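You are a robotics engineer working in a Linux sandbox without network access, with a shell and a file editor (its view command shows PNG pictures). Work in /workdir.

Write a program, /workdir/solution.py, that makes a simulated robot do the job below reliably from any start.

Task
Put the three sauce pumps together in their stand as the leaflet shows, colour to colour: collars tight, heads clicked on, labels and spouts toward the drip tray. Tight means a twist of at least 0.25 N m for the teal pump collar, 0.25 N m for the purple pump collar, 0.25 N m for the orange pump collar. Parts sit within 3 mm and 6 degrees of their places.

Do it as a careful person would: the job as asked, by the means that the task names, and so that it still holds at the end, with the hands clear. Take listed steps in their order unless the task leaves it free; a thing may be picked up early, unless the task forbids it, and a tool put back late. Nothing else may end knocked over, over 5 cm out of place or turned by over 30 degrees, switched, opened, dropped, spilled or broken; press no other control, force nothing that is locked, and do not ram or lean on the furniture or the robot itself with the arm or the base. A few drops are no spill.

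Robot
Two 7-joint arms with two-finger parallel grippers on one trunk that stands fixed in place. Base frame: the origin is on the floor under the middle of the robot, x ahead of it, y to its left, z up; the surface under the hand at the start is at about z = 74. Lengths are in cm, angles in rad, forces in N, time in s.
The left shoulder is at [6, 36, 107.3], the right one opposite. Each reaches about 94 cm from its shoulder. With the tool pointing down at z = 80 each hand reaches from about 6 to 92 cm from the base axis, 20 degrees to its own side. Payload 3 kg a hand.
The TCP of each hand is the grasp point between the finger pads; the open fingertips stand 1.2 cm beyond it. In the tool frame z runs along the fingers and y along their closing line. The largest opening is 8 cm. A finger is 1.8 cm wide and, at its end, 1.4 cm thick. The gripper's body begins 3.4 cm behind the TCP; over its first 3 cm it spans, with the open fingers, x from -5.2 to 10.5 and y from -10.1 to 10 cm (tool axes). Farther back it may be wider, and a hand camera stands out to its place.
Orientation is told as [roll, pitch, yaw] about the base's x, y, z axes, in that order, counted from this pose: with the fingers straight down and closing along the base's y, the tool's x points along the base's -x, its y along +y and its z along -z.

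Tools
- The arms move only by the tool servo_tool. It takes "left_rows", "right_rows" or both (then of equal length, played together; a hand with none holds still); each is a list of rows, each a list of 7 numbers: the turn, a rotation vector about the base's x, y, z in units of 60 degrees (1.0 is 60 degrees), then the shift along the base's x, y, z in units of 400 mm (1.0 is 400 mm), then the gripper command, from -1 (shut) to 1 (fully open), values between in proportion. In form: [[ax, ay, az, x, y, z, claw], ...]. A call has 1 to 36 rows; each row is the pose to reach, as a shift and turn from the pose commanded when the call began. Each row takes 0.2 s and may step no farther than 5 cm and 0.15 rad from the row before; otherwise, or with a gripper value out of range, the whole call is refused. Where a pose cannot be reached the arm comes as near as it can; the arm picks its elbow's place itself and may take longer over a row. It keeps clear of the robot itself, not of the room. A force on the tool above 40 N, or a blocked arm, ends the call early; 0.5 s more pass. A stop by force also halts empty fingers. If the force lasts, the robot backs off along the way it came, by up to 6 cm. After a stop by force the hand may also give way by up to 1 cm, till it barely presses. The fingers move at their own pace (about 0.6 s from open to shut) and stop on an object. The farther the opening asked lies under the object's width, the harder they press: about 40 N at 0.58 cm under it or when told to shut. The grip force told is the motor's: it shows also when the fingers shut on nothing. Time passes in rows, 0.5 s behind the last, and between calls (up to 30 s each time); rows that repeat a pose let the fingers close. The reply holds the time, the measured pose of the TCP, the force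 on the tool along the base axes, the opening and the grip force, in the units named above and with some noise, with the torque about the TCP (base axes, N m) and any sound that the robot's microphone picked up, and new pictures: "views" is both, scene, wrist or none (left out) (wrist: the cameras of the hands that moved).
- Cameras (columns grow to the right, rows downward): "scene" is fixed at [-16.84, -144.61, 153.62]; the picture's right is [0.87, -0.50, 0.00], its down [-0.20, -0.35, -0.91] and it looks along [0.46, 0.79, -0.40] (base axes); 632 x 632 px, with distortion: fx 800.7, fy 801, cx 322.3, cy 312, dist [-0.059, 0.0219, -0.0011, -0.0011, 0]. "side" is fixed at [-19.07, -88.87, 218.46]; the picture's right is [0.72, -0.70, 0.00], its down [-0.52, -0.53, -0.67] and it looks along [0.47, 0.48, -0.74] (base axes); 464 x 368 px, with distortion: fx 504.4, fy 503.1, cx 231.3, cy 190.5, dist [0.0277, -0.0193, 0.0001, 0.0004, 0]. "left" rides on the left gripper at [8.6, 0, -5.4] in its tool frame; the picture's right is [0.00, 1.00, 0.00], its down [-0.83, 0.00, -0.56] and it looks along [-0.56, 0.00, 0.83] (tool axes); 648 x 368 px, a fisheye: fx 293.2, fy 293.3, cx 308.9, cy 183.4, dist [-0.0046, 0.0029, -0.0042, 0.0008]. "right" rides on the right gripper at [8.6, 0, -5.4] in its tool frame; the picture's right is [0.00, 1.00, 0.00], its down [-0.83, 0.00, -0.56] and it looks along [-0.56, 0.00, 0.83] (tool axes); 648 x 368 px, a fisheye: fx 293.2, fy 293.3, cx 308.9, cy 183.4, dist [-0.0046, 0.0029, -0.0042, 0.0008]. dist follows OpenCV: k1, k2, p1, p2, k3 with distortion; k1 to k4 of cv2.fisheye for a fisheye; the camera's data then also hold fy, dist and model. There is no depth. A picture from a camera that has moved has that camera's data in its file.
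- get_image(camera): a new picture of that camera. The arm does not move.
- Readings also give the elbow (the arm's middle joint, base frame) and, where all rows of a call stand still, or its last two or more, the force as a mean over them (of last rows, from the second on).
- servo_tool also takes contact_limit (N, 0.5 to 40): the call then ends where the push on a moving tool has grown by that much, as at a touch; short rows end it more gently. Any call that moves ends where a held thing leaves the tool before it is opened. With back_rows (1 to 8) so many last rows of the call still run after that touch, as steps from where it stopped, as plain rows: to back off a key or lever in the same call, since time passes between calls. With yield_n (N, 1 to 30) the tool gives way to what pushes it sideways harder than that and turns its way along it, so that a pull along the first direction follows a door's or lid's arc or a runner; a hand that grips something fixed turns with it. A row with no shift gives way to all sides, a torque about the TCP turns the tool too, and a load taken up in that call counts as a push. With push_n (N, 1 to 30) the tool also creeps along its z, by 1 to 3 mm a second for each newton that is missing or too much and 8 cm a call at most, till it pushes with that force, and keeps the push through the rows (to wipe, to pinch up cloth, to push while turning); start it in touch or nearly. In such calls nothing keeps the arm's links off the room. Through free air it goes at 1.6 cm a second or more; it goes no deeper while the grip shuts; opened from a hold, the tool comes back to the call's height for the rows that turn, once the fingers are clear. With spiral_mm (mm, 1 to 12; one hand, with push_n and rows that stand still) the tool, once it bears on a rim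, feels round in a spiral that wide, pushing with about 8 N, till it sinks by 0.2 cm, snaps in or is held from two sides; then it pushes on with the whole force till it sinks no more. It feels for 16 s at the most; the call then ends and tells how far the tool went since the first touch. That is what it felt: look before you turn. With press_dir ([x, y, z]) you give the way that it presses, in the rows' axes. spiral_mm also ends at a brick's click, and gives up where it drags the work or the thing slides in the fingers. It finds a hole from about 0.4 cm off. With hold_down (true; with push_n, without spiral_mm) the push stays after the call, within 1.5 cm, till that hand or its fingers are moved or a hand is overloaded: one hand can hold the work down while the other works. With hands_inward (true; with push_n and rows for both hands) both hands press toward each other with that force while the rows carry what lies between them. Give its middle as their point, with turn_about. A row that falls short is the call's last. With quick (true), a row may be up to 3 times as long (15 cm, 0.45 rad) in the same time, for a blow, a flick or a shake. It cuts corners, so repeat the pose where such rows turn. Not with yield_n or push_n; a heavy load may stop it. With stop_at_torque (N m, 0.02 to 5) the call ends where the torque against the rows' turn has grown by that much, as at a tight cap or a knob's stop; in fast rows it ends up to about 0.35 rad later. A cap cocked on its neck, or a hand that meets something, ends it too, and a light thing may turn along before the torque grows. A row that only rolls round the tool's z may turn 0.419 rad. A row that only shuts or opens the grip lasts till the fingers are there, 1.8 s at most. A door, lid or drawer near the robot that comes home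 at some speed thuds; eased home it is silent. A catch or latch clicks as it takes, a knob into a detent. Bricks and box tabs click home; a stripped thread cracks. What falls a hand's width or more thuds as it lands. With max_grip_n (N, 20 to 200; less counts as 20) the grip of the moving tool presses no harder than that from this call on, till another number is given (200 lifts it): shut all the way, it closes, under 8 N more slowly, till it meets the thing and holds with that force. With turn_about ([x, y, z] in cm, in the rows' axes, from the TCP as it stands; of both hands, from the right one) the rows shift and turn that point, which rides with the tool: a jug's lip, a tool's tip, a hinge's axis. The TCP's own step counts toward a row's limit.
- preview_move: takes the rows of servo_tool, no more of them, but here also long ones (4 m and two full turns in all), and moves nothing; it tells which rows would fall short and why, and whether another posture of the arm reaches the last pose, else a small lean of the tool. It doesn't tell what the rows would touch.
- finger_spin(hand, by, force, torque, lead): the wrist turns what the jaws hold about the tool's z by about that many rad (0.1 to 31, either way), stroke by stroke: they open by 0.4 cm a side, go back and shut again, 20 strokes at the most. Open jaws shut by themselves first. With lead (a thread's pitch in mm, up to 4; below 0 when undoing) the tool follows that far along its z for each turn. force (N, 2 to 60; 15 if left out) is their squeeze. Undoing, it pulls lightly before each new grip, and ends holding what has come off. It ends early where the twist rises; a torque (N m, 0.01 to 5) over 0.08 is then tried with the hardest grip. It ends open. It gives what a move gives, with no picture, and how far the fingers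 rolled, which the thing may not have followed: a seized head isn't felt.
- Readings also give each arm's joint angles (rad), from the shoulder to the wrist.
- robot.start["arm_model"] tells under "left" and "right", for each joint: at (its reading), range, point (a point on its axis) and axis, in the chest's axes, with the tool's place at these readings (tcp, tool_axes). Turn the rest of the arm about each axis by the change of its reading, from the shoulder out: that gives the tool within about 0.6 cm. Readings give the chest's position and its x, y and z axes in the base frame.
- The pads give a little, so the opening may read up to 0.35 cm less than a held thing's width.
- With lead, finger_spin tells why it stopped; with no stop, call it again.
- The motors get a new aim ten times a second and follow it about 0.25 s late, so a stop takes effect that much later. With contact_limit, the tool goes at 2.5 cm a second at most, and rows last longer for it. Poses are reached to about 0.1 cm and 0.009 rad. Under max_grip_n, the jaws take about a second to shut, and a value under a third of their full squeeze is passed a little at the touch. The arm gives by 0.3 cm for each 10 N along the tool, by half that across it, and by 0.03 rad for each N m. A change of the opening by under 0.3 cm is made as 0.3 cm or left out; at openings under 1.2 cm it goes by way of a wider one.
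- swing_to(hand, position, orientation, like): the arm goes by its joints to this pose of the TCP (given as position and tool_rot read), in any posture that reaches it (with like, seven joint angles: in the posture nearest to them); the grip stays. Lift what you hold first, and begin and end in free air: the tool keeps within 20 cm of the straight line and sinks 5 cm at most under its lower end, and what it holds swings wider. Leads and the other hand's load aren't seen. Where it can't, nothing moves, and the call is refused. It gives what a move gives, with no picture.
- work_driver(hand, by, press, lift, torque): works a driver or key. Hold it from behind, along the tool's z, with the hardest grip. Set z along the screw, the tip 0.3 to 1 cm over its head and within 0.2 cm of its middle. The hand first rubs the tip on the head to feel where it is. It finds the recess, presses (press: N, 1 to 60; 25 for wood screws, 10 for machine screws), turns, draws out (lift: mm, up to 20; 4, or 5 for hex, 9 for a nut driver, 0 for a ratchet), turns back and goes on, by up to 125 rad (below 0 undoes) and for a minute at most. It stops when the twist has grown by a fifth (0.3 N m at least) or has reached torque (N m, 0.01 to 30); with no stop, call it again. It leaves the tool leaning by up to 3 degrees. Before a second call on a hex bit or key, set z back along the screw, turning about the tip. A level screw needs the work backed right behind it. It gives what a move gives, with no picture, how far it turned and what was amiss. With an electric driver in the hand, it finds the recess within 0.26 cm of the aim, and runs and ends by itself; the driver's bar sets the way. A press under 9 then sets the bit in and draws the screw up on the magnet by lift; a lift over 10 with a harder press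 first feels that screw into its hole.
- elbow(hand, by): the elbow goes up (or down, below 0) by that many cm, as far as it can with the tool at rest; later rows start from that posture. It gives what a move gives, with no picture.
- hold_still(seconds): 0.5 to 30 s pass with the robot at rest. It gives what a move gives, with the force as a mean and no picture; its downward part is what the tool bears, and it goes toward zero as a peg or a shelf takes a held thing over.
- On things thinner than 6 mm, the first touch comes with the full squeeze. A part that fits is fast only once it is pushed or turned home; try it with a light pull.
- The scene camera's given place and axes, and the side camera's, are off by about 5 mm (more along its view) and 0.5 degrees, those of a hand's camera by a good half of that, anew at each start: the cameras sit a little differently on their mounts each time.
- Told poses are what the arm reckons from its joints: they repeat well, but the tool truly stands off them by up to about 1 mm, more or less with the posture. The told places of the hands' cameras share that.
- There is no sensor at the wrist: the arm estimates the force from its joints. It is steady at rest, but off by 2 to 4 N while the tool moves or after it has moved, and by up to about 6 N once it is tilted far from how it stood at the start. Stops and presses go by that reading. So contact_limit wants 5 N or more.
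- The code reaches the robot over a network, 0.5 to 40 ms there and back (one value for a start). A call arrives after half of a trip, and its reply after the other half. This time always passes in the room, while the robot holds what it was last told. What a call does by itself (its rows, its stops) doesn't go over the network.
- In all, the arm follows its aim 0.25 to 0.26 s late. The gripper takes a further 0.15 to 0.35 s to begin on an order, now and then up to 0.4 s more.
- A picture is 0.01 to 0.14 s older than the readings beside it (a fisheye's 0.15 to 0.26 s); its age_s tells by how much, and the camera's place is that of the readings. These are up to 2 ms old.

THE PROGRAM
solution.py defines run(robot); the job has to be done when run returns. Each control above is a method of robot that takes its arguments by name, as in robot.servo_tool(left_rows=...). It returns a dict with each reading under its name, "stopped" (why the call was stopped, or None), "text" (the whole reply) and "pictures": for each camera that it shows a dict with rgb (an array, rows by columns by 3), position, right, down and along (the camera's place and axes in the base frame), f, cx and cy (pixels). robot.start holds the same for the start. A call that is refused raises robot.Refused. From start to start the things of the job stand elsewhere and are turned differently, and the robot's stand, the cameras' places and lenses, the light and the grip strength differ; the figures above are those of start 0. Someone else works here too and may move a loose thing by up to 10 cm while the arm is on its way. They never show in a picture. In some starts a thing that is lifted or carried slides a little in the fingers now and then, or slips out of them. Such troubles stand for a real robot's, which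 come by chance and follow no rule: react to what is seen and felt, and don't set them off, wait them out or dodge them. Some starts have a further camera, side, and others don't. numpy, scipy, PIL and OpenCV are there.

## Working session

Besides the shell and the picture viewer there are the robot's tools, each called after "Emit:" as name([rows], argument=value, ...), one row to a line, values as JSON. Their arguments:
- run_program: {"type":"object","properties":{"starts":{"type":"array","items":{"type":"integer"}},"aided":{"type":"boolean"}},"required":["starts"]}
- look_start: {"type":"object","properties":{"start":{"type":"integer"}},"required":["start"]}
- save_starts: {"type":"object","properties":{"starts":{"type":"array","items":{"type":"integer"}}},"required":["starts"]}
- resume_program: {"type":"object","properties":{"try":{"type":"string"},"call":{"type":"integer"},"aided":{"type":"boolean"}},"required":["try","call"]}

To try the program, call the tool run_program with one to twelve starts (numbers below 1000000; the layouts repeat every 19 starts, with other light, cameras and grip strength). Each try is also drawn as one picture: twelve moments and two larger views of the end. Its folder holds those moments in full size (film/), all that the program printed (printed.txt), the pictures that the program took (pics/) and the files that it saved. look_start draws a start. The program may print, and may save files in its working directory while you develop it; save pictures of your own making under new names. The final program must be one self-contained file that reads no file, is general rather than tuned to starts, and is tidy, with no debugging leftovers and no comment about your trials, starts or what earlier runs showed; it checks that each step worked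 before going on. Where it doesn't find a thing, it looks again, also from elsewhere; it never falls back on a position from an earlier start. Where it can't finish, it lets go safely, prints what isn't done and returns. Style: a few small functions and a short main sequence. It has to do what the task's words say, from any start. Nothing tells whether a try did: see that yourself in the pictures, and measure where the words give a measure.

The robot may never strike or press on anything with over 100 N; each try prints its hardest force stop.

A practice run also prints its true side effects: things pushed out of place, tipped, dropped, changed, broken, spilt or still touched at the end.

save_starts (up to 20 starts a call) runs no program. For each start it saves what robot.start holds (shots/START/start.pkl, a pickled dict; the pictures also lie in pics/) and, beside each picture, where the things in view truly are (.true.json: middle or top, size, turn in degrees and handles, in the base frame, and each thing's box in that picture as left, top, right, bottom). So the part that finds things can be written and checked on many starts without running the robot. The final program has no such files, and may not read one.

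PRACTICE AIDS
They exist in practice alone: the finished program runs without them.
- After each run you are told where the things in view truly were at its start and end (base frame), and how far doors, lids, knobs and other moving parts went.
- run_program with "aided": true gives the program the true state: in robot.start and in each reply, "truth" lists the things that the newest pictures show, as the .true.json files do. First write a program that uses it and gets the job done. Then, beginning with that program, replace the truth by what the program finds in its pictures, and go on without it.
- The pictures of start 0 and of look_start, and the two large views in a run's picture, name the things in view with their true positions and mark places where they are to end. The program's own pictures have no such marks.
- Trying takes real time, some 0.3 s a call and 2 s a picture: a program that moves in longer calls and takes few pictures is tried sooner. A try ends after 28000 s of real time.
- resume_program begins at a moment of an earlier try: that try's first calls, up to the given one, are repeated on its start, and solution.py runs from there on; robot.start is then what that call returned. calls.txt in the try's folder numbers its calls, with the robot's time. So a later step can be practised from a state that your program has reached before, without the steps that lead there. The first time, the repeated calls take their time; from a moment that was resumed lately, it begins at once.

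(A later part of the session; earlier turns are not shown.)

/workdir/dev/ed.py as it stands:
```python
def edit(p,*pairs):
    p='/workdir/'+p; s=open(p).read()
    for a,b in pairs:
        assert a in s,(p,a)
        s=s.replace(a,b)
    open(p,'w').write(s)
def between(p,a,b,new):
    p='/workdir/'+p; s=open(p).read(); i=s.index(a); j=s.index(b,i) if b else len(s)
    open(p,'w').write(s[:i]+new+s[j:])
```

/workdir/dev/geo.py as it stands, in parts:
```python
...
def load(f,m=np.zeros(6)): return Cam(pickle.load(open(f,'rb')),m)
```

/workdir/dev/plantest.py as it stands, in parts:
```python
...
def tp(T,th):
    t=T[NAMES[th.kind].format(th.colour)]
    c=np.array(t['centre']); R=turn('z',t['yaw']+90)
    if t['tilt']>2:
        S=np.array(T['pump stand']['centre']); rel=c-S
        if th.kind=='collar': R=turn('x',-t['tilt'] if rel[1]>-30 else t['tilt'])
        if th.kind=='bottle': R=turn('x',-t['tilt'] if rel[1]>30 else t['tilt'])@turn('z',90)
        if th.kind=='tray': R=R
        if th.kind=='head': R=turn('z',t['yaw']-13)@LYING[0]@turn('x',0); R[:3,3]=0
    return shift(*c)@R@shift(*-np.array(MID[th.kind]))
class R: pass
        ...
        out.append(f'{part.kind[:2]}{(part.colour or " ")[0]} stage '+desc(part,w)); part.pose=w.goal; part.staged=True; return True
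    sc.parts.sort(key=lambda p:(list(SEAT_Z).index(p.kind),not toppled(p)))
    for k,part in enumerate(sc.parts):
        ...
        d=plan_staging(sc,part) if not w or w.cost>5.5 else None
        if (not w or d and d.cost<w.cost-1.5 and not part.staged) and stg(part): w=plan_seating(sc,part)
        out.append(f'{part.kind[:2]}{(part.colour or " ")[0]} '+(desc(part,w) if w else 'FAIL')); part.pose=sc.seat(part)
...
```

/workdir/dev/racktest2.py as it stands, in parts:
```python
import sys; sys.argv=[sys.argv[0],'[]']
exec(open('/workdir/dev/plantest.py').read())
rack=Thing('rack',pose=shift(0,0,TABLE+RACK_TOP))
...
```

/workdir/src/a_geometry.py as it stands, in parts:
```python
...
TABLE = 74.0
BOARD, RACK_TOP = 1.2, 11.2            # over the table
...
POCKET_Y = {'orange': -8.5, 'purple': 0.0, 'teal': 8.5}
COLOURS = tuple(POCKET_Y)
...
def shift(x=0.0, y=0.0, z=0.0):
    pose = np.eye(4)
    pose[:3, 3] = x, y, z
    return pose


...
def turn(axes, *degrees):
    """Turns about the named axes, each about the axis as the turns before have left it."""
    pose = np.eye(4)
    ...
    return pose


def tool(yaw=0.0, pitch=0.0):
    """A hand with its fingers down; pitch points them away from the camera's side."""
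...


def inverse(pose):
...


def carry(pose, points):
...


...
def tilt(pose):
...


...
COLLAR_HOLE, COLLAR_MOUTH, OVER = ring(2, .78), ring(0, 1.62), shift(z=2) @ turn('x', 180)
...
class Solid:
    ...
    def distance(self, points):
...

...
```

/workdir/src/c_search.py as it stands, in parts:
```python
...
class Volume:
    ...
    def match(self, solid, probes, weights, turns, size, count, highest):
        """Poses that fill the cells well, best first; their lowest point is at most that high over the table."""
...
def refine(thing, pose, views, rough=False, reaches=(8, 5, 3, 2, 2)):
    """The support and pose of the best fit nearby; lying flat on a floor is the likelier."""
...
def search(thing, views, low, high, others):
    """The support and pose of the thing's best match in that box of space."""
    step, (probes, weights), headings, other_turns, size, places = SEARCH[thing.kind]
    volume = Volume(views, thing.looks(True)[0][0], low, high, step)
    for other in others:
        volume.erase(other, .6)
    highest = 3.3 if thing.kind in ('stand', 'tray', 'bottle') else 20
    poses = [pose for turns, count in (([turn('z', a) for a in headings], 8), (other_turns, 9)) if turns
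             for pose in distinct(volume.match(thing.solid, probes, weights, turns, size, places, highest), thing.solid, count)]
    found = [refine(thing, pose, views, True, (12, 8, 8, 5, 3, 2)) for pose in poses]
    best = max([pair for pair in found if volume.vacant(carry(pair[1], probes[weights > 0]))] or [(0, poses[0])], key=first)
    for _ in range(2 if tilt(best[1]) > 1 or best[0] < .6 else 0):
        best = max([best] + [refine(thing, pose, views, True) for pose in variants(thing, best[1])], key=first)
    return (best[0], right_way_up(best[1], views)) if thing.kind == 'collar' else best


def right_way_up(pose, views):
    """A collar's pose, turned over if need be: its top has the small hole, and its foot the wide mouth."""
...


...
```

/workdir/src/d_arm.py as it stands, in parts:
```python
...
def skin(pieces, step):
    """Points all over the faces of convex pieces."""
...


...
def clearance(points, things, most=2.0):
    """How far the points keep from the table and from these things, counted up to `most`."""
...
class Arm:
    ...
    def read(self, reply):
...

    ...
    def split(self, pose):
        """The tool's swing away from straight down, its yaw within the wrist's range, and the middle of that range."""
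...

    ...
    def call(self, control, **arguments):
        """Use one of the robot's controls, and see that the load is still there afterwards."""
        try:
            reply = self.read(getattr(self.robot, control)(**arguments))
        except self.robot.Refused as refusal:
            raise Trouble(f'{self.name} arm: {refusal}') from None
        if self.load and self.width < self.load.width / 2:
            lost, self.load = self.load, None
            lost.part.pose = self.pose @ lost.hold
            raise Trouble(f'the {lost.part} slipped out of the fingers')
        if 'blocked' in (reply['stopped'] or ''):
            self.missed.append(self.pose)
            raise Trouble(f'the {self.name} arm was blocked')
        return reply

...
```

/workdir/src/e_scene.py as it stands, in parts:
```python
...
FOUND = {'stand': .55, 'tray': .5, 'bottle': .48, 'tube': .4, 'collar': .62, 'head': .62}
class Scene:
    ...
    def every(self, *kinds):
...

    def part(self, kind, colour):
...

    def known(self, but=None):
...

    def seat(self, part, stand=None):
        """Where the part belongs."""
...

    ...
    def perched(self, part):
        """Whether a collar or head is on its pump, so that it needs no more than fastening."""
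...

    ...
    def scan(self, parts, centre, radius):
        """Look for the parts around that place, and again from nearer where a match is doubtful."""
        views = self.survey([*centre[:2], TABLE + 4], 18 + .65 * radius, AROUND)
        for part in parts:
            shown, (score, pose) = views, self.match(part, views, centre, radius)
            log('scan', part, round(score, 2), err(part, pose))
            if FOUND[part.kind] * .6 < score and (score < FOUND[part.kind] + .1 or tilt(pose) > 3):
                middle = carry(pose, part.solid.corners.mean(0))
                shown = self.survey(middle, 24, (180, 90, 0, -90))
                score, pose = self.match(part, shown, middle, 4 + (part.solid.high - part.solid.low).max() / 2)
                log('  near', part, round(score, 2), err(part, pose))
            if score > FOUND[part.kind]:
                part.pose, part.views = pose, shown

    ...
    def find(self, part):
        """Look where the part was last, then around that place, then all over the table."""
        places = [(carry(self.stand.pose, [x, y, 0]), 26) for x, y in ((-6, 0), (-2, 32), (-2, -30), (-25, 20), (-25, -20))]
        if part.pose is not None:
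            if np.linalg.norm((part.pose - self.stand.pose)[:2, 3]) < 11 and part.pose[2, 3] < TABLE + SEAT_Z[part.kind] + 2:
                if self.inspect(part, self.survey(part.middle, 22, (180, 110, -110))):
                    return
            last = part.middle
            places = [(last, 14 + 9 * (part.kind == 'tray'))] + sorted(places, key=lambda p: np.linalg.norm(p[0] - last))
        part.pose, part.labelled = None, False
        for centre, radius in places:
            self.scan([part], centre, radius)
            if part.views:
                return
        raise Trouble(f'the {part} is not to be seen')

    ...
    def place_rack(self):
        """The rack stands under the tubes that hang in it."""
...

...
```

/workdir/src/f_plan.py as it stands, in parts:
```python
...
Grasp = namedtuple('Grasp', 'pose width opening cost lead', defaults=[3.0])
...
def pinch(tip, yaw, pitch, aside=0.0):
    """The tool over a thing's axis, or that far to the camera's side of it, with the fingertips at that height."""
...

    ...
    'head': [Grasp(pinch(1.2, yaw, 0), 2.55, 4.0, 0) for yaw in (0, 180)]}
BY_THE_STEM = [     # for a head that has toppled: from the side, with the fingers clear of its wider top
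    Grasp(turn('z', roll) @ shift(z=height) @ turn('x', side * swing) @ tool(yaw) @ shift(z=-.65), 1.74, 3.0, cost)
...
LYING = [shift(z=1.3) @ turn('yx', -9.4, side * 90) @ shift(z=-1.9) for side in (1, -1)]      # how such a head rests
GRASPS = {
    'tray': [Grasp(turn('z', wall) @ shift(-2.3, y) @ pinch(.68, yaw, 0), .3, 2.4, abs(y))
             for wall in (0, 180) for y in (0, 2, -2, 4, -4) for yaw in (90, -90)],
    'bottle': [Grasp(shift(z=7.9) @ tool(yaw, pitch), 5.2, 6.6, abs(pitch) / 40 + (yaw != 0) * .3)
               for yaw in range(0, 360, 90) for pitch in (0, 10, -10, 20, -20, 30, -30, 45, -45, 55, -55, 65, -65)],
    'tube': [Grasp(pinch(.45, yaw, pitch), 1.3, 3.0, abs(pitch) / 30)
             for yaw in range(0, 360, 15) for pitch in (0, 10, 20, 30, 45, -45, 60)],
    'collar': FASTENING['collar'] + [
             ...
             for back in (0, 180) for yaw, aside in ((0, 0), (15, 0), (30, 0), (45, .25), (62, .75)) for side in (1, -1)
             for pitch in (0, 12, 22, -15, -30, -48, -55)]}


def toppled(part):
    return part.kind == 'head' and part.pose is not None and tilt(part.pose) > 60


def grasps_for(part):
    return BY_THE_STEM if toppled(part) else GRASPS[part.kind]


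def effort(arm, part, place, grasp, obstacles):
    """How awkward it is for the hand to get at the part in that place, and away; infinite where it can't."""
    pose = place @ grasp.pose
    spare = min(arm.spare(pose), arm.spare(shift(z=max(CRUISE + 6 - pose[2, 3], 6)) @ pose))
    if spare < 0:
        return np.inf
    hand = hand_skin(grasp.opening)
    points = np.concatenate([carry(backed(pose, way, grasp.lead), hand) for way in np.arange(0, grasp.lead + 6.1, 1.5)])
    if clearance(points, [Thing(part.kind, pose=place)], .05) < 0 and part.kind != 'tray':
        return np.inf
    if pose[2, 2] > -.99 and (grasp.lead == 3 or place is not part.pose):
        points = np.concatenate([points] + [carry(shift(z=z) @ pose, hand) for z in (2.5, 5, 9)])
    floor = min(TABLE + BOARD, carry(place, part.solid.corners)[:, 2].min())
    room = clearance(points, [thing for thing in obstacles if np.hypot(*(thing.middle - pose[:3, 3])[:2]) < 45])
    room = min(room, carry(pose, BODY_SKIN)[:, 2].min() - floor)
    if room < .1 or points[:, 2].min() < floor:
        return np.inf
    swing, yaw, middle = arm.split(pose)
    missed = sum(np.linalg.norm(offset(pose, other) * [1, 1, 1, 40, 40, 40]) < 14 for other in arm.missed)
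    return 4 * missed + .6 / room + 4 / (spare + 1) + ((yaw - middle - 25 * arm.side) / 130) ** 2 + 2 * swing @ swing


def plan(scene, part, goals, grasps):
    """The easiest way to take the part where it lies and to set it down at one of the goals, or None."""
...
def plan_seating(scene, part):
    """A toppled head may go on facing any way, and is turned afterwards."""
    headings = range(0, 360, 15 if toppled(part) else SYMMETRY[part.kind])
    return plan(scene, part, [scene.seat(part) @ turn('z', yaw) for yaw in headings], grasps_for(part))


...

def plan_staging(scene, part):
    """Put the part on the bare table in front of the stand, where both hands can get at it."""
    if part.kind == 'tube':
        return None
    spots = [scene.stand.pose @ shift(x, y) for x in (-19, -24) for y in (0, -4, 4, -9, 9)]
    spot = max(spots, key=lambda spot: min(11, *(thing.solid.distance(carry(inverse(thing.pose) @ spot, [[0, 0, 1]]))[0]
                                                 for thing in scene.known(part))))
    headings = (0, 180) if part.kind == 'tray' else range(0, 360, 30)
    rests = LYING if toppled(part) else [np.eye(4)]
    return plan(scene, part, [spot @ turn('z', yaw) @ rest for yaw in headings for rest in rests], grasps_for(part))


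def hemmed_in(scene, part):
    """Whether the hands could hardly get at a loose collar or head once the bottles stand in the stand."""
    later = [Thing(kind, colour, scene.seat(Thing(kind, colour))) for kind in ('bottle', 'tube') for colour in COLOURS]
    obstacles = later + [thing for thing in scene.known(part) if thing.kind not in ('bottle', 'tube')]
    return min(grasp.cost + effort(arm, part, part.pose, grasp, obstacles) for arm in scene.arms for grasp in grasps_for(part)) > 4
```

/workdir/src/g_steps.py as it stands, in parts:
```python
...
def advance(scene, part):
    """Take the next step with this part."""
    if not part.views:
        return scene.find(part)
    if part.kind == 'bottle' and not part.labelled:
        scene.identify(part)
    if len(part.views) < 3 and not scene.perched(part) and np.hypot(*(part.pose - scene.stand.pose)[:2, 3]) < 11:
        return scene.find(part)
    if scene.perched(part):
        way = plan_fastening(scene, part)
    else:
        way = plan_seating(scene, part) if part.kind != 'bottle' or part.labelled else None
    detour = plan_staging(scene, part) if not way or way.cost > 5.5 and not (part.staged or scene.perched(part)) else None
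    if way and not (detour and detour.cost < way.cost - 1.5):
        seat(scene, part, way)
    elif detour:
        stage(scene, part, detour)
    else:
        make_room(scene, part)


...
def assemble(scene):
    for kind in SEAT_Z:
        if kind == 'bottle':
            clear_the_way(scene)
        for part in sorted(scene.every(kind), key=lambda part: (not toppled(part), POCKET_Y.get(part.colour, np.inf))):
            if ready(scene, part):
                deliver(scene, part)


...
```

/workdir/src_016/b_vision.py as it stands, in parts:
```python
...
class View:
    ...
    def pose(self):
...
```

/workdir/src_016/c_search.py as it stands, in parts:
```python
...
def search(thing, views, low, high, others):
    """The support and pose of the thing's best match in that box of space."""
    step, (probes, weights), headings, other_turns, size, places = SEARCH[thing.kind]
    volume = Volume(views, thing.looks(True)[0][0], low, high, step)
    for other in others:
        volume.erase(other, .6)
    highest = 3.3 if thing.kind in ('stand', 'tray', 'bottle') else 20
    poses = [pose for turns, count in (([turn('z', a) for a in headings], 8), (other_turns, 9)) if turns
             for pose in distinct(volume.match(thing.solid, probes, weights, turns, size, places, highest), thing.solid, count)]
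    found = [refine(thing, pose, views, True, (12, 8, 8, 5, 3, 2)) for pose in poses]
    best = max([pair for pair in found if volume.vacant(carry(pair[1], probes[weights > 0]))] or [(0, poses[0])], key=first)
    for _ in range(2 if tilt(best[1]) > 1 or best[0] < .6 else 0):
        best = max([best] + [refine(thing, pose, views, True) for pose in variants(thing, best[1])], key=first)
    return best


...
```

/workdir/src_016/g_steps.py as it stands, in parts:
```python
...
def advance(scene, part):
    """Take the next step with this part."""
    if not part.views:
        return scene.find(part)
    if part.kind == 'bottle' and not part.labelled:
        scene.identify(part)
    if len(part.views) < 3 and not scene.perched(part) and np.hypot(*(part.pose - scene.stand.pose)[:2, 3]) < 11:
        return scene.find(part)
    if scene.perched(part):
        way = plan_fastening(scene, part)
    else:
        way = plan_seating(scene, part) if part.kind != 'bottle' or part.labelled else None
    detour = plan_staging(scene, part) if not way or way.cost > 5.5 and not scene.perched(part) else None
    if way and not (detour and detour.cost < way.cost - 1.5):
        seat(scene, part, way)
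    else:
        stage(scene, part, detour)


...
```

```bash
cd /workdir && export OMP_NUM_THREADS=1 OPENBLAS_NUM_THREADS=1 && cat > /tmp/e6.py <<'EOF'
exec(open('dev/ed.py').read())
edit('src/e_scene.py',('''                score, pose = self.match(part, shown, middle, 4 + (part.solid.high - part.solid.low).max() / 2)
''','''                score, pose = max(self.match(part, shown, middle, 4 + (part.solid.high - part.solid.low).max() / 2),
                                  refine(part, pose, shown, True), key=first)
'''),("part.pose, part.labelled = None, False\n        for centre","part.pose, part.labelled, part.staged = None, False, False\n        for centre"),
('''            if score > FOUND[part.kind]:
                part.pose, part.views = pose, shown''','''            if score > FOUND[part.kind]:
                part.pose, part.views = right_way_up(pose, shown) if part.kind == 'collar' else pose, shown'''))
edit('src/c_search.py',("    return (best[0], right_way_up(best[1], views)) if thing.kind == 'collar' else best\n","    return best\n"))
edit('src/d_arm.py',("if self.load and self.width < self.load.width / 2:","if self.load and (self.width < self.load.width / 2 or 'left the tool' in stopped):"),
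("        if 'blocked' in (reply['stopped'] or ''):","        if 'blocked' in stopped:"),
("from None\n","from None\n        stopped = reply['stopped'] or ''\n"))
between('src/f_plan.py','BY_THE_STEM =','GRASPS = {','')
between('src/f_plan.py','def toppled','def effort','''def grasps_for(part):
    return (FALLEN if part.toppled and part.kind in FALLEN else GRASPS)[part.kind]


''')
edit('src/f_plan.py',("pitch in (0, 10, 20, 30, 45, -45, 60)],","pitch in (0, 10, 20, 30, -20, 45, -45)],"),
('''-48, -55)]}
''','''-48, -55)]}
FALLEN = {      # for parts that lie on their side or their top; a head is taken by its stem, clear of its wider top
    'tube': [Grasp(pinch(.45, yaw, pitch, .4 * np.sign(pitch)), 1.3, 3.0, 0)
             for yaw in range(0, 360, 15) for pitch in (40, -40, 55, -55, 70, -70, 85, -85)],
    'collar': [Grasp(pose, 3.9, 5.2, 0) for yaw in range(0, 360, 15) for pose in (
        *(shift(z=1) @ tool(yaw, pitch) @ shift(z=-.5) for pitch in (45, -45, 65, -65, 90, -90)),
        *(OVER @ pinch(.8, yaw, pitch) for pitch in (0, 20, -20, -54)))],
    'head': [Grasp(turn('z', roll) @ shift(z=height) @ turn('x', side * swing) @ tool(yaw) @ shift(z=-.65), 1.74, 3.0, cost)
             for swing, height, cost in ((90, .15, 0), (79, -.07, .3), (69, -.3, 1.1), (120, 0, 1), (180, .4, 0))
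             for side in (1, -1) for roll in (0, 11, -11) for yaw in (90, -90)]}
LEANS = {       # from upright, at which a part can be put on the table, and its rolls about its own axis
    'tray': ((0,), (0, 180)), 'bottle': ((0, 90), range(0, 360, 90)), 'tube': ((83,), range(0, 360, 15)),
    'collar': ((0, 97, 180), range(0, 360, 15)), 'head': ((0, 90, 180), (90, 270))}
'''),("15 if toppled(part) else","15 if part.kind == 'head' and part.toppled else"))
between('src/f_plan.py','def plan_staging','def hemmed_in','''def grounded(part, pose):
    """The pose, shifted so that the part rests on the origin."""
    corners = carry(pose, part.solid.corners)
    return shift(*-(corners.min(0) + corners.max(0))[:2] / 2, -corners[:, 2].min()) @ pose


def plan_staging(scene, part):
    """Put the part on the bare table in front of the stand: upright if it can be, or else with its top toward the robot."""
    spots = [scene.stand.pose @ shift(x, y) for x in (-19, -24) for y in (0, -4, 4, -9, 9)]
    spot = max(spots, key=lambda spot: min(11, *(thing.solid.distance(carry(inverse(thing.pose) @ spot, [[0, 0, 1]]))[0]
                                                 for thing in scene.known(part))))
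    (leans, rolls), headings = LEANS[part.kind], (0,) if part.kind == 'tray' else range(-75, 76, 30)
    for lean in (lean for lean in leans if lean < tilt(part.pose) + (-45 if part.staged else 45)):
        goals = [spot @ grounded(part, turn('zyz', yaw, -lean, roll)) for yaw in headings for roll in rolls]
        way = plan(scene, part, goals, grasps_for(part))
        if way:
            return way


''')
edit('src/g_steps.py',("(not toppled(part),","(not (kind == 'head' and part.toppled),"),
("not (part.staged or scene.perched(part)) else None","not scene.perched(part) else None"))
edit('dev/plantest.py',("not toppled(p)","not (p.kind=='head' and p.toppled)"),("@LYING[0]@turn('x',0)","@turn('yx',-9.4,90)"),(" and not part.staged",""))
EOF
python /tmp/e6.py; cat > dev/falltest.py <<'EOF'
import sys; A=sys.argv[1:]; sys.argv=[sys.argv[0],'[]']
exec(open('/workdir/dev/plantest.py').read())
rng=np.random.default_rng(1)
for kind,lean in eval(A[0]):
  for trial in range(int(A[1])):
    s=int(rng.choice([0,5,9,15,18,2,12])); colour=COLOURS[rng.integers(3)]
    T=pickle.load(open(f'/workdir/data/truth{s}.pkl','rb')); r=R(); r.start=pickle.load(open(f'/workdir/shots/{s}/start.pkl','rb'))
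    sc=Scene(r)
    for b,c in zip(sc.every('bottle'),COLOURS): b.colour=c
    for th in [sc.stand]+sc.parts: th.pose=tp(T,th); th.views=[1]
    sc.leaflet.pose=sc.stand.pose; sc.place_rack(); part=sc.part(kind,colour)
    for p in sc.parts:
        if p is part: break
        p.pose=sc.seat(p) if True else 0
    for p in sc.every(kind):
        if p is not part and POCKET_Y[p.colour]<POCKET_Y[colour]: p.pose=sc.seat(p)
        elif p is not part: p.pose=tp(T,p)
    while True:
        xy=carry(sc.stand.pose,[rng.uniform(-14,14 if kind=='bottle' else 6),rng.uniform(14,50) if kind=='bottle' else rng.uniform(-40,-14),0])
        part.pose=shift(*xy[:2],TABLE+BOARD*(rng.random()<.7))@grounded(part,turn('zyz',rng.uniform(0,360),-lean,rng.uniform(0,360) if kind in('tube','collar') else rng.choice([90,270] if kind=='head' else [0,90,180,270])))
        if clearance(carry(part.pose,skin(part.solid.pieces,1))+[0,0,.3],sc.known(part))>.25: break
    out=[f'{kind} {lean} L{s} {colour[0]} {(part.middle-sc.stand.pose[:3,3])[:2].round()}']; t0=time.time()
    def desc(w):
        a=w.arm; p0=a.split(part.pose@w.grasp.pose); p1=a.split(w.goal@w.grasp.pose)
        return f"{a.name[0]}{w.cost:.1f}({np.degrees(np.linalg.norm(p0[0])):.0f}>{np.degrees(np.linalg.norm(p1[0])):.0f})"
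    for step in range(5):
        w=plan_seating(sc,part); d=plan_staging(sc,part) if not w or w.cost>5.5 else None
        if w and not (d and d.cost<w.cost-1.5): out.append('SEAT '+desc(w)); break
        if not d: out.append('FAIL'); break
        out.append(f'stage{tilt(d.goal):.0f} '+desc(d)); part.pose=d.goal; part.staged=True
    print(*out,f'{time.time()-t0:.0f}s',sep=' | ',flush=True)
EOF
python dev/falltest.py "[('bottle',90),('tube',83),('head',90)]" 8 > /tmp/p1.txt & python dev/falltest.py "[('collar',90),('collar',180),('head',180)]" 7; wait; cat /tmp/p1.txt
```

```text
collar 90 L15 p [  5. -36.] | FAIL | 1s
collar 90 L5 t [ -6. -26.] | stage97 r1.6(1>7) | SEAT r5.6(52>45) | 4s
collar 90 L2 o [  2. -32.] | stage97 r5.4(27>32) | SEAT l5.5(52>45) | 2s
collar 90 L12 o [  5. -21.] | FAIL | 1s
collar 90 L9 t [  4. -39.] | FAIL | 1s
collar 90 L15 p [  3. -25.] | FAIL | 1s
collar 90 L18 p [  1. -36.] | FAIL | 1s
collar 180 L12 o [  2. -35.] | stage97 r10.0(54>29) | SEAT r5.5(52>45) | 3s
collar 180 L2 t [  3. -33.] | stage97 r10.8(54>29) | SEAT r6.0(52>45) | 3s
collar 180 L12 t [-11. -27.] | stage97 l7.0(54>29) | SEAT l5.5(52>45) | 6s
collar 180 L12 o [ -1. -16.] | stage180 r5.5(0>0) | stage97 l4.9(54>29) | SEAT l5.6(52>45) | 11s
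collar 180 L5 o [  1. -34.] | stage180 r3.5(20>20) | stage97 r4.9(54>29) | SEAT r5.4(52>45) | 10s
collar 180 L15 o [-14. -33.] | stage97 r4.8(54>29) | SEAT r5.7(52>45) | 6s
collar 180 L2 p [  1. -23.] | stage180 r1.6(0>0) | stage97 l4.9(54>29) | SEAT l5.5(52>45) | 14s
head 180 L0 t [ -7. -26.] | stage180 r1.0(0>0) | stage90 l7.2(60>30) | SEAT l6.7(11>79) | 5s
head 180 L5 o [-13. -33.] | stage90 r8.2(60>30) | SEAT r6.5(11>79) | 2s
head 180 L2 o [  2. -21.] | FAIL | 0s
head 180 L18 p [-12. -35.] | stage90 r7.2(60>30) | SEAT r8.1(11>79) | 2s
head 180 L9 t [ -4. -34.] | stage180 r1.1(0>0) | stage90 l7.2(60>30) | SEAT l6.6(11>79) | 4s
head 180 L5 t [ -8. -20.] | stage180 r1.0(0>0) | stage90 l7.2(60>30) | SEAT l6.6(11>79) | 4s
head 180 L12 p [ -8. -18.] | stage90 r10.7(60>30) | SEAT r7.9(11>79) | 2s
bottle 90 L15 p [13. 19.] | FAIL | 0s
bottle 90 L9 o [-10.  28.] | stage0 l5.0(45>45) | SEAT l2.6(0>0) | 2s
bottle 90 L0 t [-6. 32.] | stage0 l5.6(35>55) | SEAT r2.8(0>0) | 3s
bottle 90 L2 o [-6. 20.] | FAIL | 0s
bottle 90 L9 o [ 1. 31.] | FAIL | 0s
bottle 90 L2 t [ 3. 23.] | stage0 l7.4(25>65) | SEAT l2.1(0>0) | 2s
bottle 90 L15 t [-10.  44.] | SEAT l6.0(45>45) | 1s
bottle 90 L12 o [ 8. 21.] | FAIL | 0s
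tube 83 L12 t [ -5. -33.] | stage83 r1.8(5>2) | SEAT r5.3(43>40) | 2s
tube 83 L12 p [-11. -27.] | FAIL | 1s
tube 83 L2 t [ -9. -20.] | SEAT r4.6(43>40) | 1s
tube 83 L0 t [-10. -14.] | stage83 r1.7(4>2) | SEAT l5.3(43>40) | 5s
tube 83 L2 t [  1. -22.] | FAIL | 0s
tube 83 L5 p [ -4. -38.] | SEAT r5.3(43>40) | 1s
tube 83 L18 t [ -8. -30.] | stage83 r2.5(5>2) | SEAT l5.1(43>40) | 2s
tube 83 L15 t [-14. -27.] | stage83 r2.4(2>2) | SEAT l5.1(43>40) | 3s
head 90 L2 t [-10. -16.] | stage90 r1.9(0>0) | SEAT l6.6(11>79) | 5s
head 90 L15 t [ -8. -18.] | stage90 l1.7(0>0) | SEAT l7.2(11>79) | 6s
head 90 L18 p [  1. -39.] | stage90 r2.2(0>0) | SEAT r8.1(11>79) | 3s
head 90 L12 p [-12. -34.] | stage90 r2.0(0>0) | SEAT r7.9(11>79) | 5s
head 90 L2 p [  3. -21.] | FAIL | 0s
head 90 L9 t [ -9. -38.] | stage90 r2.1(0>0) | SEAT l7.2(11>79) | 3s
head 90 L2 o [ -2. -40.] | stage90 r1.7(0>0) | SEAT r6.6(11>79) | 3s
head 90 L15 p [-11. -15.] | stage90 r1.8(0>0) | SEAT r8.0(11>79) | 7s
```

```bash
cd /workdir && ls && cat build.sh && wc -l src/* && cat src/a_geometry.py src/b_vision.py
```

```text
build.sh
data
dev
pics
runs
shots
solution.py
src
src_016
start0
tmp
tools.py
#!/bin/bash
# usage: build.sh [extra files...]  -> solution.py
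cd /workdir; cat src/[a-z]_*.py "$@" > solution.py; python -c "import ast;ast.parse(open('solution.py').read())" && wc -l solution.py
  218 src/a_geometry.py
  194 src/b_vision.py
  161 src/c_search.py
  165 src/d_arm.py
  168 src/e_scene.py
  126 src/f_plan.py
  303 src/g_steps.py
 1335 total
"""Assemble three sauce pumps in their stand: tray, bottles, tubes, collars, heads.

Every thing is a set of convex pieces.  Its pose is found by fitting their outline to the pictures of the
hand cameras, and the same pieces keep the hands clear of it.  Lengths are in cm, poses are 4 x 4 matrices.
"""
import itertools
from collections import namedtuple

import cv2
import numpy as np
from scipy import ndimage
from scipy.spatial import ConvexHull
from scipy.spatial.transform import Rotation

TABLE = 74.0
BOARD, RACK_TOP = 1.2, 11.2            # over the table
CRUISE = TABLE + 18.7               # hands and loads travel above this height
CAMERA = np.array([8.6, 0, -5.4])   # in the tool's axes
WRIST_BACK = 20.7                   # from the TCP to the wrist's centre
TWIST = 0.45                        # N m, well over what counts as tight
POCKET_Y = {'orange': -8.5, 'purple': 0.0, 'teal': 8.5}
COLOURS = tuple(POCKET_Y)
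SEAT_Z = {'tray': 1.0, 'bottle': 1.0, 'tube': 11.8, 'collar': 10.4, 'head': 14.5}     # in the leaflet's order
ENTRY = {'tray': 1.7, 'bottle': 2.0, 'tube': 8.8, 'collar': 5.4, 'head': 1.3}         # above the seat, where it first meets it
REST = {'collar': .7, 'head': .87}                                                    # above the seat, till it is fastened
SYMMETRY = {'tray': 180, 'bottle': 360, 'tube': 15, 'collar': 15, 'head': 360}        # degrees


# ---------------------------------------------------------------- poses

def shift(x=0.0, y=0.0, z=0.0):
    pose = np.eye(4)
    pose[:3, 3] = x, y, z
    return pose


def spin(vector):
    pose = np.eye(4)
    pose[:3, :3] = cv2.Rodrigues(np.asarray(vector, float))[0]
    return pose


def turn(axes, *degrees):
    """Turns about the named axes, each about the axis as the turns before have left it."""
    pose = np.eye(4)
    for axis, angle in zip(axes, degrees):
        pose = pose @ spin(np.eye(3)['xyz'.index(axis)] * np.radians(angle))
    return pose


def tool(yaw=0.0, pitch=0.0):
    """A hand with its fingers down; pitch points them away from the camera's side."""
    return turn('zy', yaw, 180 - pitch)


def inverse(pose):
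    return np.linalg.inv(pose)


def carry(pose, points):
    return np.asarray(points) @ pose[:3, :3].T + pose[:3, 3]


def rotvec(matrix):
    return Rotation.from_matrix(matrix[:3, :3]).as_rotvec()


def nudged(pose, step):
    """The pose shifted by step[:3] and turned about its origin by step[3:], in its own axes."""
    return pose @ shift(*step[:3]) @ spin(step[3:6])


def offset(start, end):
    """The step that nudges start to end."""
    between = inverse(start) @ end
    return np.r_[between[:3, 3], rotvec(between)]


def tilt(pose):
    return np.degrees(np.arccos(np.clip(pose[2, 2], -1, 1)))


def heading(pose):
    return np.degrees(np.arctan2(pose[1, 0] - pose[0, 1], pose[0, 0] + pose[1, 1]))


def levelled(pose):
    return shift(*pose[:3, 3]) @ turn('z', heading(pose))


def backed(pose, way, lead=3.0):
    """Where a hand is that far before the pose: it comes straight down, and for the lead along its fingers."""
    return shift(z=max(way - lead, 0)) @ pose @ shift(z=-min(way, lead))


def first(pair):
    return pair[0]


def unit(vectors):
    return vectors / (np.linalg.norm(vectors, axis=-1, keepdims=True) + 1e-12)


def spread(cm, degrees):
    """Expected errors along and about a thing's own axes, as one vector."""
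    return np.r_[np.broadcast_to(cm, 3), np.radians(np.broadcast_to(degrees, 3))]


# ---------------------------------------------------------------- shapes
# A thing's origin is the middle of its foot; its label or spout faces -x.

def box(xs, ys, zs):
    return np.array(list(itertools.product(xs, ys, zs)), float)


def ring(z, radius, half_x=0.0, half_y=0.0):
    """A circle, or a rectangle with corners of that radius."""
    angles = np.radians(np.arange(7.5, 360, 15))
    x, y = np.cos(angles), np.sin(angles)
    return np.c_[radius * x + np.sign(x) * max(half_x - radius, 0),
                 radius * y + np.sign(y) * max(half_y - radius, 0), np.full(len(x), z)]


def rod(low, high, radius):
    return np.r_[ring(low, radius), ring(high, radius)]


def pipe(start, end, radius):
    """A rod between two points of the x-z plane."""
    dx, dz = np.subtract(end, start)
    place = shift(start[0], 0, start[1]) @ turn('y', np.degrees(np.arctan2(dx, dz)))
    return carry(place, rod(0, np.hypot(dx, dz), radius))


BOTTLE = [np.r_[ring(0, .6, 2.3, 2.3), ring(.4, .6, 2.56, 2.56), ring(8.6, .6, 2.56, 2.56), ring(9.2, .6, 2, 2)],
          rod(9.2, 10.8, 1.46)]
LABEL = box([-2.6, -2.58], [-1.87, 1.87], [3.52, 8.0])
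BOSS = [rod(0, .2, 1.4), rod(.2, 2, .65)]
STEM = rod(2, 4, .39)
DIP = [rod(-2.7, 0, .85), rod(-8.8, -2.7, .3)]
COLLAR = [rod(0, 2, 1.97)]
COLLAR_HOLE, COLLAR_MOUTH, OVER = ring(2, .78), ring(0, 1.62), shift(z=2) @ turn('x', 180)
HEAD = [rod(0, 1.2, .87), rod(1.2, 2.6, 1.3), pipe((-1, 1.98), (-5.05, 1.85), .38), pipe((-4.9, 1.9), (-5.75, 1.25), .36)]
TRAY = [np.r_[ring(0, .5, 2.35, 11), ring(1.6, .5, 2.35, 11)]]
TRAY_RIM, TRAY_FLOOR = ring(1.52, .45, 2.33, 10.98), ring(.28, .3, 2.09, 10.74)
STAND = [box([-6.9, 6.9], [-12.5, 12.5], [0, 1.4]), box([-1, 6.9], [-12.5, 12.5], [0, 3])]
STAND_TOP = [box([-6.9, -1], [-12.5, 12.5], [1.43]), box([-1], [-12.5, 12.5], [1.43, 3]), box([-1, 6.9], [-12.5, 12.5], [3])]
POCKETS = [box([.35, 5.8], [y - 2.7, y + 2.7], [3]) for y in POCKET_Y.values()]
STAND_LABELS = {c: [box([-1.02, .27], [y - 2.73, y + 2.73], [2.2, 3.02])] for c, y in POCKET_Y.items()}
RACK = [box([-1.7, 1.7], [-12.2, 12.2], [-1, 0]), box([-1.7, 1.7], [-12.2, -11], [-10, 0]),
        box([-1.7, 1.7], [11, 12.2], [-10, 0])]
LEAFLET = [np.r_[box([16.5, 40], [-26, 26], [0]), box([32, 40], [-26, 26], [27])]]
FINGER = [box([-.9, .9], [0, 1.4], [-.6, 1.2]), np.r_[box([-.9, .9], [0, 1.4], [-.6]), box([-1.05, 1.05], [.3, 2.6], [-2.2, -3.4])]]
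PALM = [np.r_[box([-2.1, 2.1], [-10.2, 10.2], [-3.4, -10.3]), box([-3.2, 3.2], [-3, 3], [-8, -10.3])],
        box([-5.2, -2], [-1.6, 1.6], [-4.3, -8]), box([2, 9], [-.6, .6], [-6.2, -9.8]),
        carry(shift(*CAMERA) @ turn('y', -34), box([-1.25, 1.25], [-1.25, 1.25], [0, -2.5]))]
WRIST = [rod(-27, -10.3, 4.7), box([-3.5, 3.5], [-10, 10], [-11, -15.5])]


def fingers(width):
    return [(piece + [0, width / 2, 0]) * [1, side, 1] for piece in FINGER for side in (1, -1)]


class Solid:
    """Convex pieces that tell how far points lie outside them."""

    def __init__(self, pieces):
        self.pieces = pieces
        self.planes = [np.unique(ConvexHull(piece).equations.round(4), axis=0) for piece in pieces]
        self.corners = np.concatenate(pieces)
        self.low, self.high = self.corners.min(0), self.corners.max(0)

    def distance(self, points):
        return np.min([(points @ planes[:, :3].T + planes[:, 3]).max(1) for planes in self.planes], axis=0)

    def lattice(self, step, margin=0.0):
        axes = [np.linspace(a - margin, b + margin, int((b - a + 2 * margin) / step) + 2) for a, b in zip(self.low, self.high)]
        return box(*axes)


SOLIDS = {kind: Solid(pieces) for kind, pieces in dict(
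    stand=STAND, rack=RACK, leaflet=LEAFLET, tray=TRAY, bottle=BOTTLE, tube=BOSS + [STEM] + DIP, collar=COLLAR,
    head=HEAD).items()}


class Thing:
    def __init__(self, kind, colour=None, pose=None):
        self.kind, self.colour, self.pose = kind, colour, pose
        self.solid = SOLIDS[kind]
        self.views = []                 # the pictures that show it where it is now
        self.labelled = False           # whether it is known on which side a bottle's label is
        self.fastened = False           # whether a collar has come tight, or a head has clicked on
        self.staged = False             # whether it has been put where it is easy to get at
        self.seated = False

    def __str__(self):
        return f'{self.colour} {self.kind}' if self.colour else self.kind

    @property
    def middle(self):
        return carry(self.pose, (self.solid.low + self.solid.high) / 2)

    @property
    def toppled(self):
        return self.pose is not None and tilt(self.pose) > 55

    def looks(self, rough=False):
        """Pairs of a picture channel and the pieces whose outline shows in it."""
        if self.kind == 'stand':
            return [('white', STAND_TOP), *STAND_LABELS.items()] if rough else [('grey', STAND_TOP), ('grey', POCKETS)]
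        if self.kind == 'tray':
            return [('lines', [TRAY_RIM]), ('lines', [TRAY_FLOOR])]
        if self.kind == 'bottle':
            return [('glass', BOTTLE)] + ([(self.colour, [LABEL])] if self.colour and not rough else [])
        if self.kind == 'tube':
            return [(self.colour, BOSS)] + ([('grey', DIP)] if self.toppled else [])
        return [(self.colour, self.solid.pieces)]


# ---------------------------------------------------------------- pictures

def glassiness(warm, green):
    """A bottle shows by its label, by its green tinge, and by paling the wood behind it."""
    label = cv2.morphologyEx(np.uint8((green < -.045) | (warm > .68)), cv2.MORPH_OPEN, np.ones((2, 2)))
    label = cv2.morphologyEx(label, cv2.MORPH_CLOSE, np.ones((7, 7)))
    veil = np.clip((.39 - warm) / .1, 0, 1)
    tinge = np.clip((green + .015 * warm - .002) / .033, -.5, 1.4) * veil
    pale = cv2.morphologyEx(np.minimum(veil, np.clip((warm - .09) / .08, 0, 1)), cv2.MORPH_OPEN, np.ones((5, 5)))
    return cv2.GaussianBlur(np.where(label, 1, np.minimum(tinge * (1 - pale) + pale, 1.4)), (0, 0), 1.3)


class View:
    """One picture of a hand's fisheye camera."""

    def __init__(self, picture, arm):
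        self.arm, self.tool = arm, arm.pose.copy()
        u, _, vt = np.linalg.svd(np.array([picture['right'], picture['down'], picture['along']], float).T)
        self.told = shift(*picture['position'])
        self.told[:3, :3] = u @ vt
        self.focal = np.array([picture['f'], picture['fy']])
        self.middle = np.array([picture['cx'], picture['cy']])
        self.lens = np.r_[picture['dist'][::-1], 1.0]
        self.rgb = np.asarray(picture['rgb'])
        self.channels = {}
        self.free = self.free_part(arm.width)

    @property
    def pose(self):
        return self.told @ self.arm.mount

    def project(self, points):
        pose = self.pose
        local = (points - pose[:3, 3]) @ pose[:3, :3]
        radius = np.hypot(local[..., 0], local[..., 1]) + 1e-9
        angle = np.minimum(np.arctan2(radius, local[..., 2]), 1.6)
        return local[..., :2] * (angle * np.polyval(self.lens, angle ** 2) / radius)[..., None] * self.focal + self.middle

    def free_part(self, width):
        """1 where the picture shows the room, 0 on the hand itself and outside the lens's circle."""
        free = np.zeros(self.rgb.shape[:2], np.uint8)
        cv2.circle(free, tuple(int(v) for v in self.middle), int(1.07 * self.focal[0]), 1, -1)
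        palm = [np.r_[box([-2.2, 2.2], [y, y + 2], [-3.4]), box([-3, 3], [y, y + 2], [-6])] for y in range(-10, 10, 2)]
        for piece in fingers(width) + palm:
            cv2.fillConvexPoly(free, cv2.convexHull(self.project(carry(self.tool, piece)).astype(np.int32)), 0)
        return cv2.erode(free, np.ones((9, 9), np.uint8), borderValue=0).astype(np.float32)

    def tints(self):
        """Warmth and greenness, freed of the camera's colour cast by way of the wooden table."""
        red, green, blue = cv2.split(np.log(cv2.GaussianBlur(self.rgb.astype(np.float32), (0, 0), .8) + 5))
        warm, greenish = red - blue, green - .6 * red - .4 * blue
        wood = (self.free > 0) & (warm > .25) & (warm < .7) & (abs(greenish) < .1)
        if wood.sum() < 2000:
            return warm, greenish - .02
        return warm - np.median(warm[wood]) + .44, greenish - np.median(greenish[wood])

    def channel(self, name):
        """How much each pixel looks like the named stuff, from 0 to 1."""
        if name not in self.channels:
            warm, green = self.tints()
            logs = np.log(cv2.GaussianBlur(self.rgb.astype(np.float32), (0, 0), .6) + 10)
            if name == 'glass':
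                value = glassiness(warm, green)
            elif name == 'white':
                value = np.minimum((.4 - abs(warm)) / .2, (logs.mean(2) - np.median(logs.mean(2)[self.free > 0]) - .1) / .3)
            elif name == 'lines':
                slope = np.sqrt(sum(cv2.Sobel(logs, -1, k, 1 - k) ** 2 for k in (0, 1)).mean(2)) / 8
                slope = cv2.GaussianBlur(slope, (0, 0), 1)
                value = np.tanh((slope - np.percentile(slope[self.free > 0], 30)) / .16)
            else:
                value = {'teal': np.minimum((green - .02) / .25, (-warm - 1.1 * green + .05) / .15),
                         'purple': (-green - .04) / .26, 'orange': (warm - .5) / .45,
                         'grey': (logs.mean(2) - 2.5) / 3.1}[name]
            self.channels[name] = np.clip(value, 0, 1).astype(np.float32)
        return self.channels[name]

    def sample(self, name, points):
        """The channel's values at these points, and which of them are in sight."""
        pixels = self.project(points).astype(np.float32).reshape(-1, points.shape[-2], 2)
        values, seen = (cv2.remap(image, pixels, None, cv2.INTER_LINEAR).reshape(points.shape[:-1])
                        for image in (self.channel(name), self.free))
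        return values, seen > .99


def outline(pieces, pose, view, spacing=5.0):
    """Points on the pieces' common outline as the camera sees it, and the outward step of one pixel at each."""
    eye = view.pose[:3, 3]
    rays = [carry(pose, piece) - eye for piece in pieces]
    ahead = unit(unit(np.concatenate(rays)).mean(0))
    right = unit(np.cross(ahead, [.36, .48, .8]))
    plane = np.array([right, np.cross(ahead, right)]).T
    hulls = []
    for ray in rays:
        flat = ray @ plane / np.maximum(ray @ ahead, 1e-3)[:, None]
        corners = ray[cv2.convexHull(flat.astype(np.float32), returnPoints=False)[:, 0]]
        following = np.roll(corners, -1, 0)
        hulls.append((corners, following, unit(np.cross(following, corners))))
    points, normals = [], []
    for k, (corners, following, outward) in enumerate(hulls):
        ends = np.r_[0, np.cumsum(np.linalg.norm(unit(following) - unit(corners), axis=1))] * view.focal[0]
        where = np.interp(np.arange(spacing / 2, ends[-1], spacing), ends, np.arange(len(ends)))
        side = where.astype(int)
        ray = corners[side] + (where - side)[:, None] * (following - corners)[side]
        shows = np.ones(len(ray), bool)
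        for other in hulls[:k] + hulls[k + 1:]:
            shows &= ((unit(ray) + outward[side] * 1.5 / view.focal[0]) @ other[2].T).max(1) > 0
        points.append(ray[shows])
        normals.append(outward[side][shows])
    points, normals = np.concatenate(points), np.concatenate(normals)
    return points + eye, normals * np.linalg.norm(points, axis=1, keepdims=True) / view.focal[0]


def faces(pose, view):
    """Whether the camera sees the front of a bottle's label."""
    return unit(carry(inverse(pose), view.pose[:3, 3]) - LABEL.mean(0))[0] < -.2


def edges(looks, pose, view, reach):
    """Outline points, their normals per pixel, how far out the picture's edge lies, and how clear it is."""
    found = []
    steps = np.arange(-reach - 2, reach + 3.0)
    for name, pieces in looks:
        points, normals = outline(pieces, pose, view)
        if not len(points) or pieces[0] is LABEL and not faces(pose, view):
            continue
        values, seen = view.sample(name, points[:, None] + steps[:, None] * normals[:, None])
        if name == 'glass':
            values = ndimage.uniform_filter1d(values, 3, axis=0)
        fall = values[:, :-2] - values[:, 2:]
        fall = {'lines': 1.5 * (values[:, 1:-1] - values.min(1, keepdims=True)), 'grey': np.minimum(abs(fall) * 6, 1.5),
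                'glass': fall * 2.5}.get(name, fall * 1.7)
        fall = fall * (seen[:, :-2] & seen[:, 2:])
        best = (fall * np.exp(-(steps[1:-1] / (reach + 1)) ** 2))[:, 1:-1].argmax(1) + 1
        before, peak, after = (fall[np.arange(len(best)), best + k] for k in (-1, 0, 1))
        fine = np.clip((after - before) / (2 * np.maximum(2 * peak - before - after, 1e-3)), -1, 1)
        keep = seen[:, reach:reach + 5].all(1)
        found.append(np.c_[points, normals / (normals ** 2).sum(1, keepdims=True), steps[best + 1] + fine,
                           np.clip(peak, 0, 1)][keep])
    found = np.concatenate(found or [np.zeros((0, 8))])
    return found[:, :3], found[:, 3:6], found[:, 6], found[:, 7]


def levers(frame, points, normals):
    """How many pixels the outline moves outward for each part of a nudge of that frame."""
    axes = frame[:3, :3]
    return np.c_[normals @ axes, np.cross(points - frame[:3, 3], normals) @ axes]


def robust_step(slopes, misses, weights, known, doubt, scale):
    """Least squares with a prior, in which edges that lie far off count little."""
    step = np.zeros(slopes.shape[1])
    for k in range(3):
        weighted = slopes.T * weights / (1 + ((misses - slopes @ step) / (scale * (2 if k == 0 else 1))) ** 2)
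        step = np.linalg.solve(weighted @ slopes + np.diag(doubt ** -2), weighted @ misses + known / doubt ** 2)
    return step


def fit(looks, pose, views, doubt, reaches=(8, 8, 5, 3, 2, 2), pivot=None, trust=.25, bleed=.25):
    """The pose near the given one whose outline lies best on the pictures' edges.

    The doubt is told in the thing's own axes, or in those of the pivot.
    """
    frame = guess = pose if pivot is None else pivot
    inside = inverse(frame) @ pose
    for reach in reaches:
        points, normals, misses, weights = map(np.concatenate, zip(*(edges(looks, frame @ inside, v, reach) for v in views)))
        slopes = np.c_[levers(frame, points, normals), np.ones(len(points))]
        frame = nudged(frame, robust_step(slopes, misses, trust * weights ** 2, np.r_[offset(frame, guess), 0],
                                          np.r_[doubt, bleed], reach / 2.5))
    return frame @ inside


def support(looks, pose, views):
    """The share of the outline in sight that lies on a clear edge."""
    _, _, misses, weights = map(np.concatenate, zip(*(edges(looks, pose, view, 3) for view in views)))
    return float((np.minimum(weights * 2, 1) * np.exp(-(misses / 2) ** 4)).sum() / (len(misses) + 5))


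def calibrate(stand, arm, views):
    """Fit the camera's seat on its mount, together with the stand's place as this arm reckons it."""
    pose, doubt = stand.pose, np.r_[spread([3, 3, .05], [.1, .1, 5]), spread(.5, .6), .25]
    for reach in (12, 12, 8, 5, 3, 2, 2, 2):
        rows = []
        for view in views:
            points, normals, misses, weights = edges(stand.looks(rough=reach > 3), pose, view, reach)
            rows.append(np.c_[levers(pose, points, normals), -levers(view.pose, points, normals), np.ones(len(points)),
                              misses, weights ** 2 / 4])
        rows = np.concatenate(rows)
        known = np.r_[offset(pose, stand.pose), offset(arm.mount, np.eye(4)), 0]
        step = robust_step(rows[:, :-2], rows[:, -2], rows[:, -1], known, doubt, reach / 2.5)
        pose, arm.mount = nudged(pose, step[:6]), nudged(arm.mount, step[6:12])
    return pose
```

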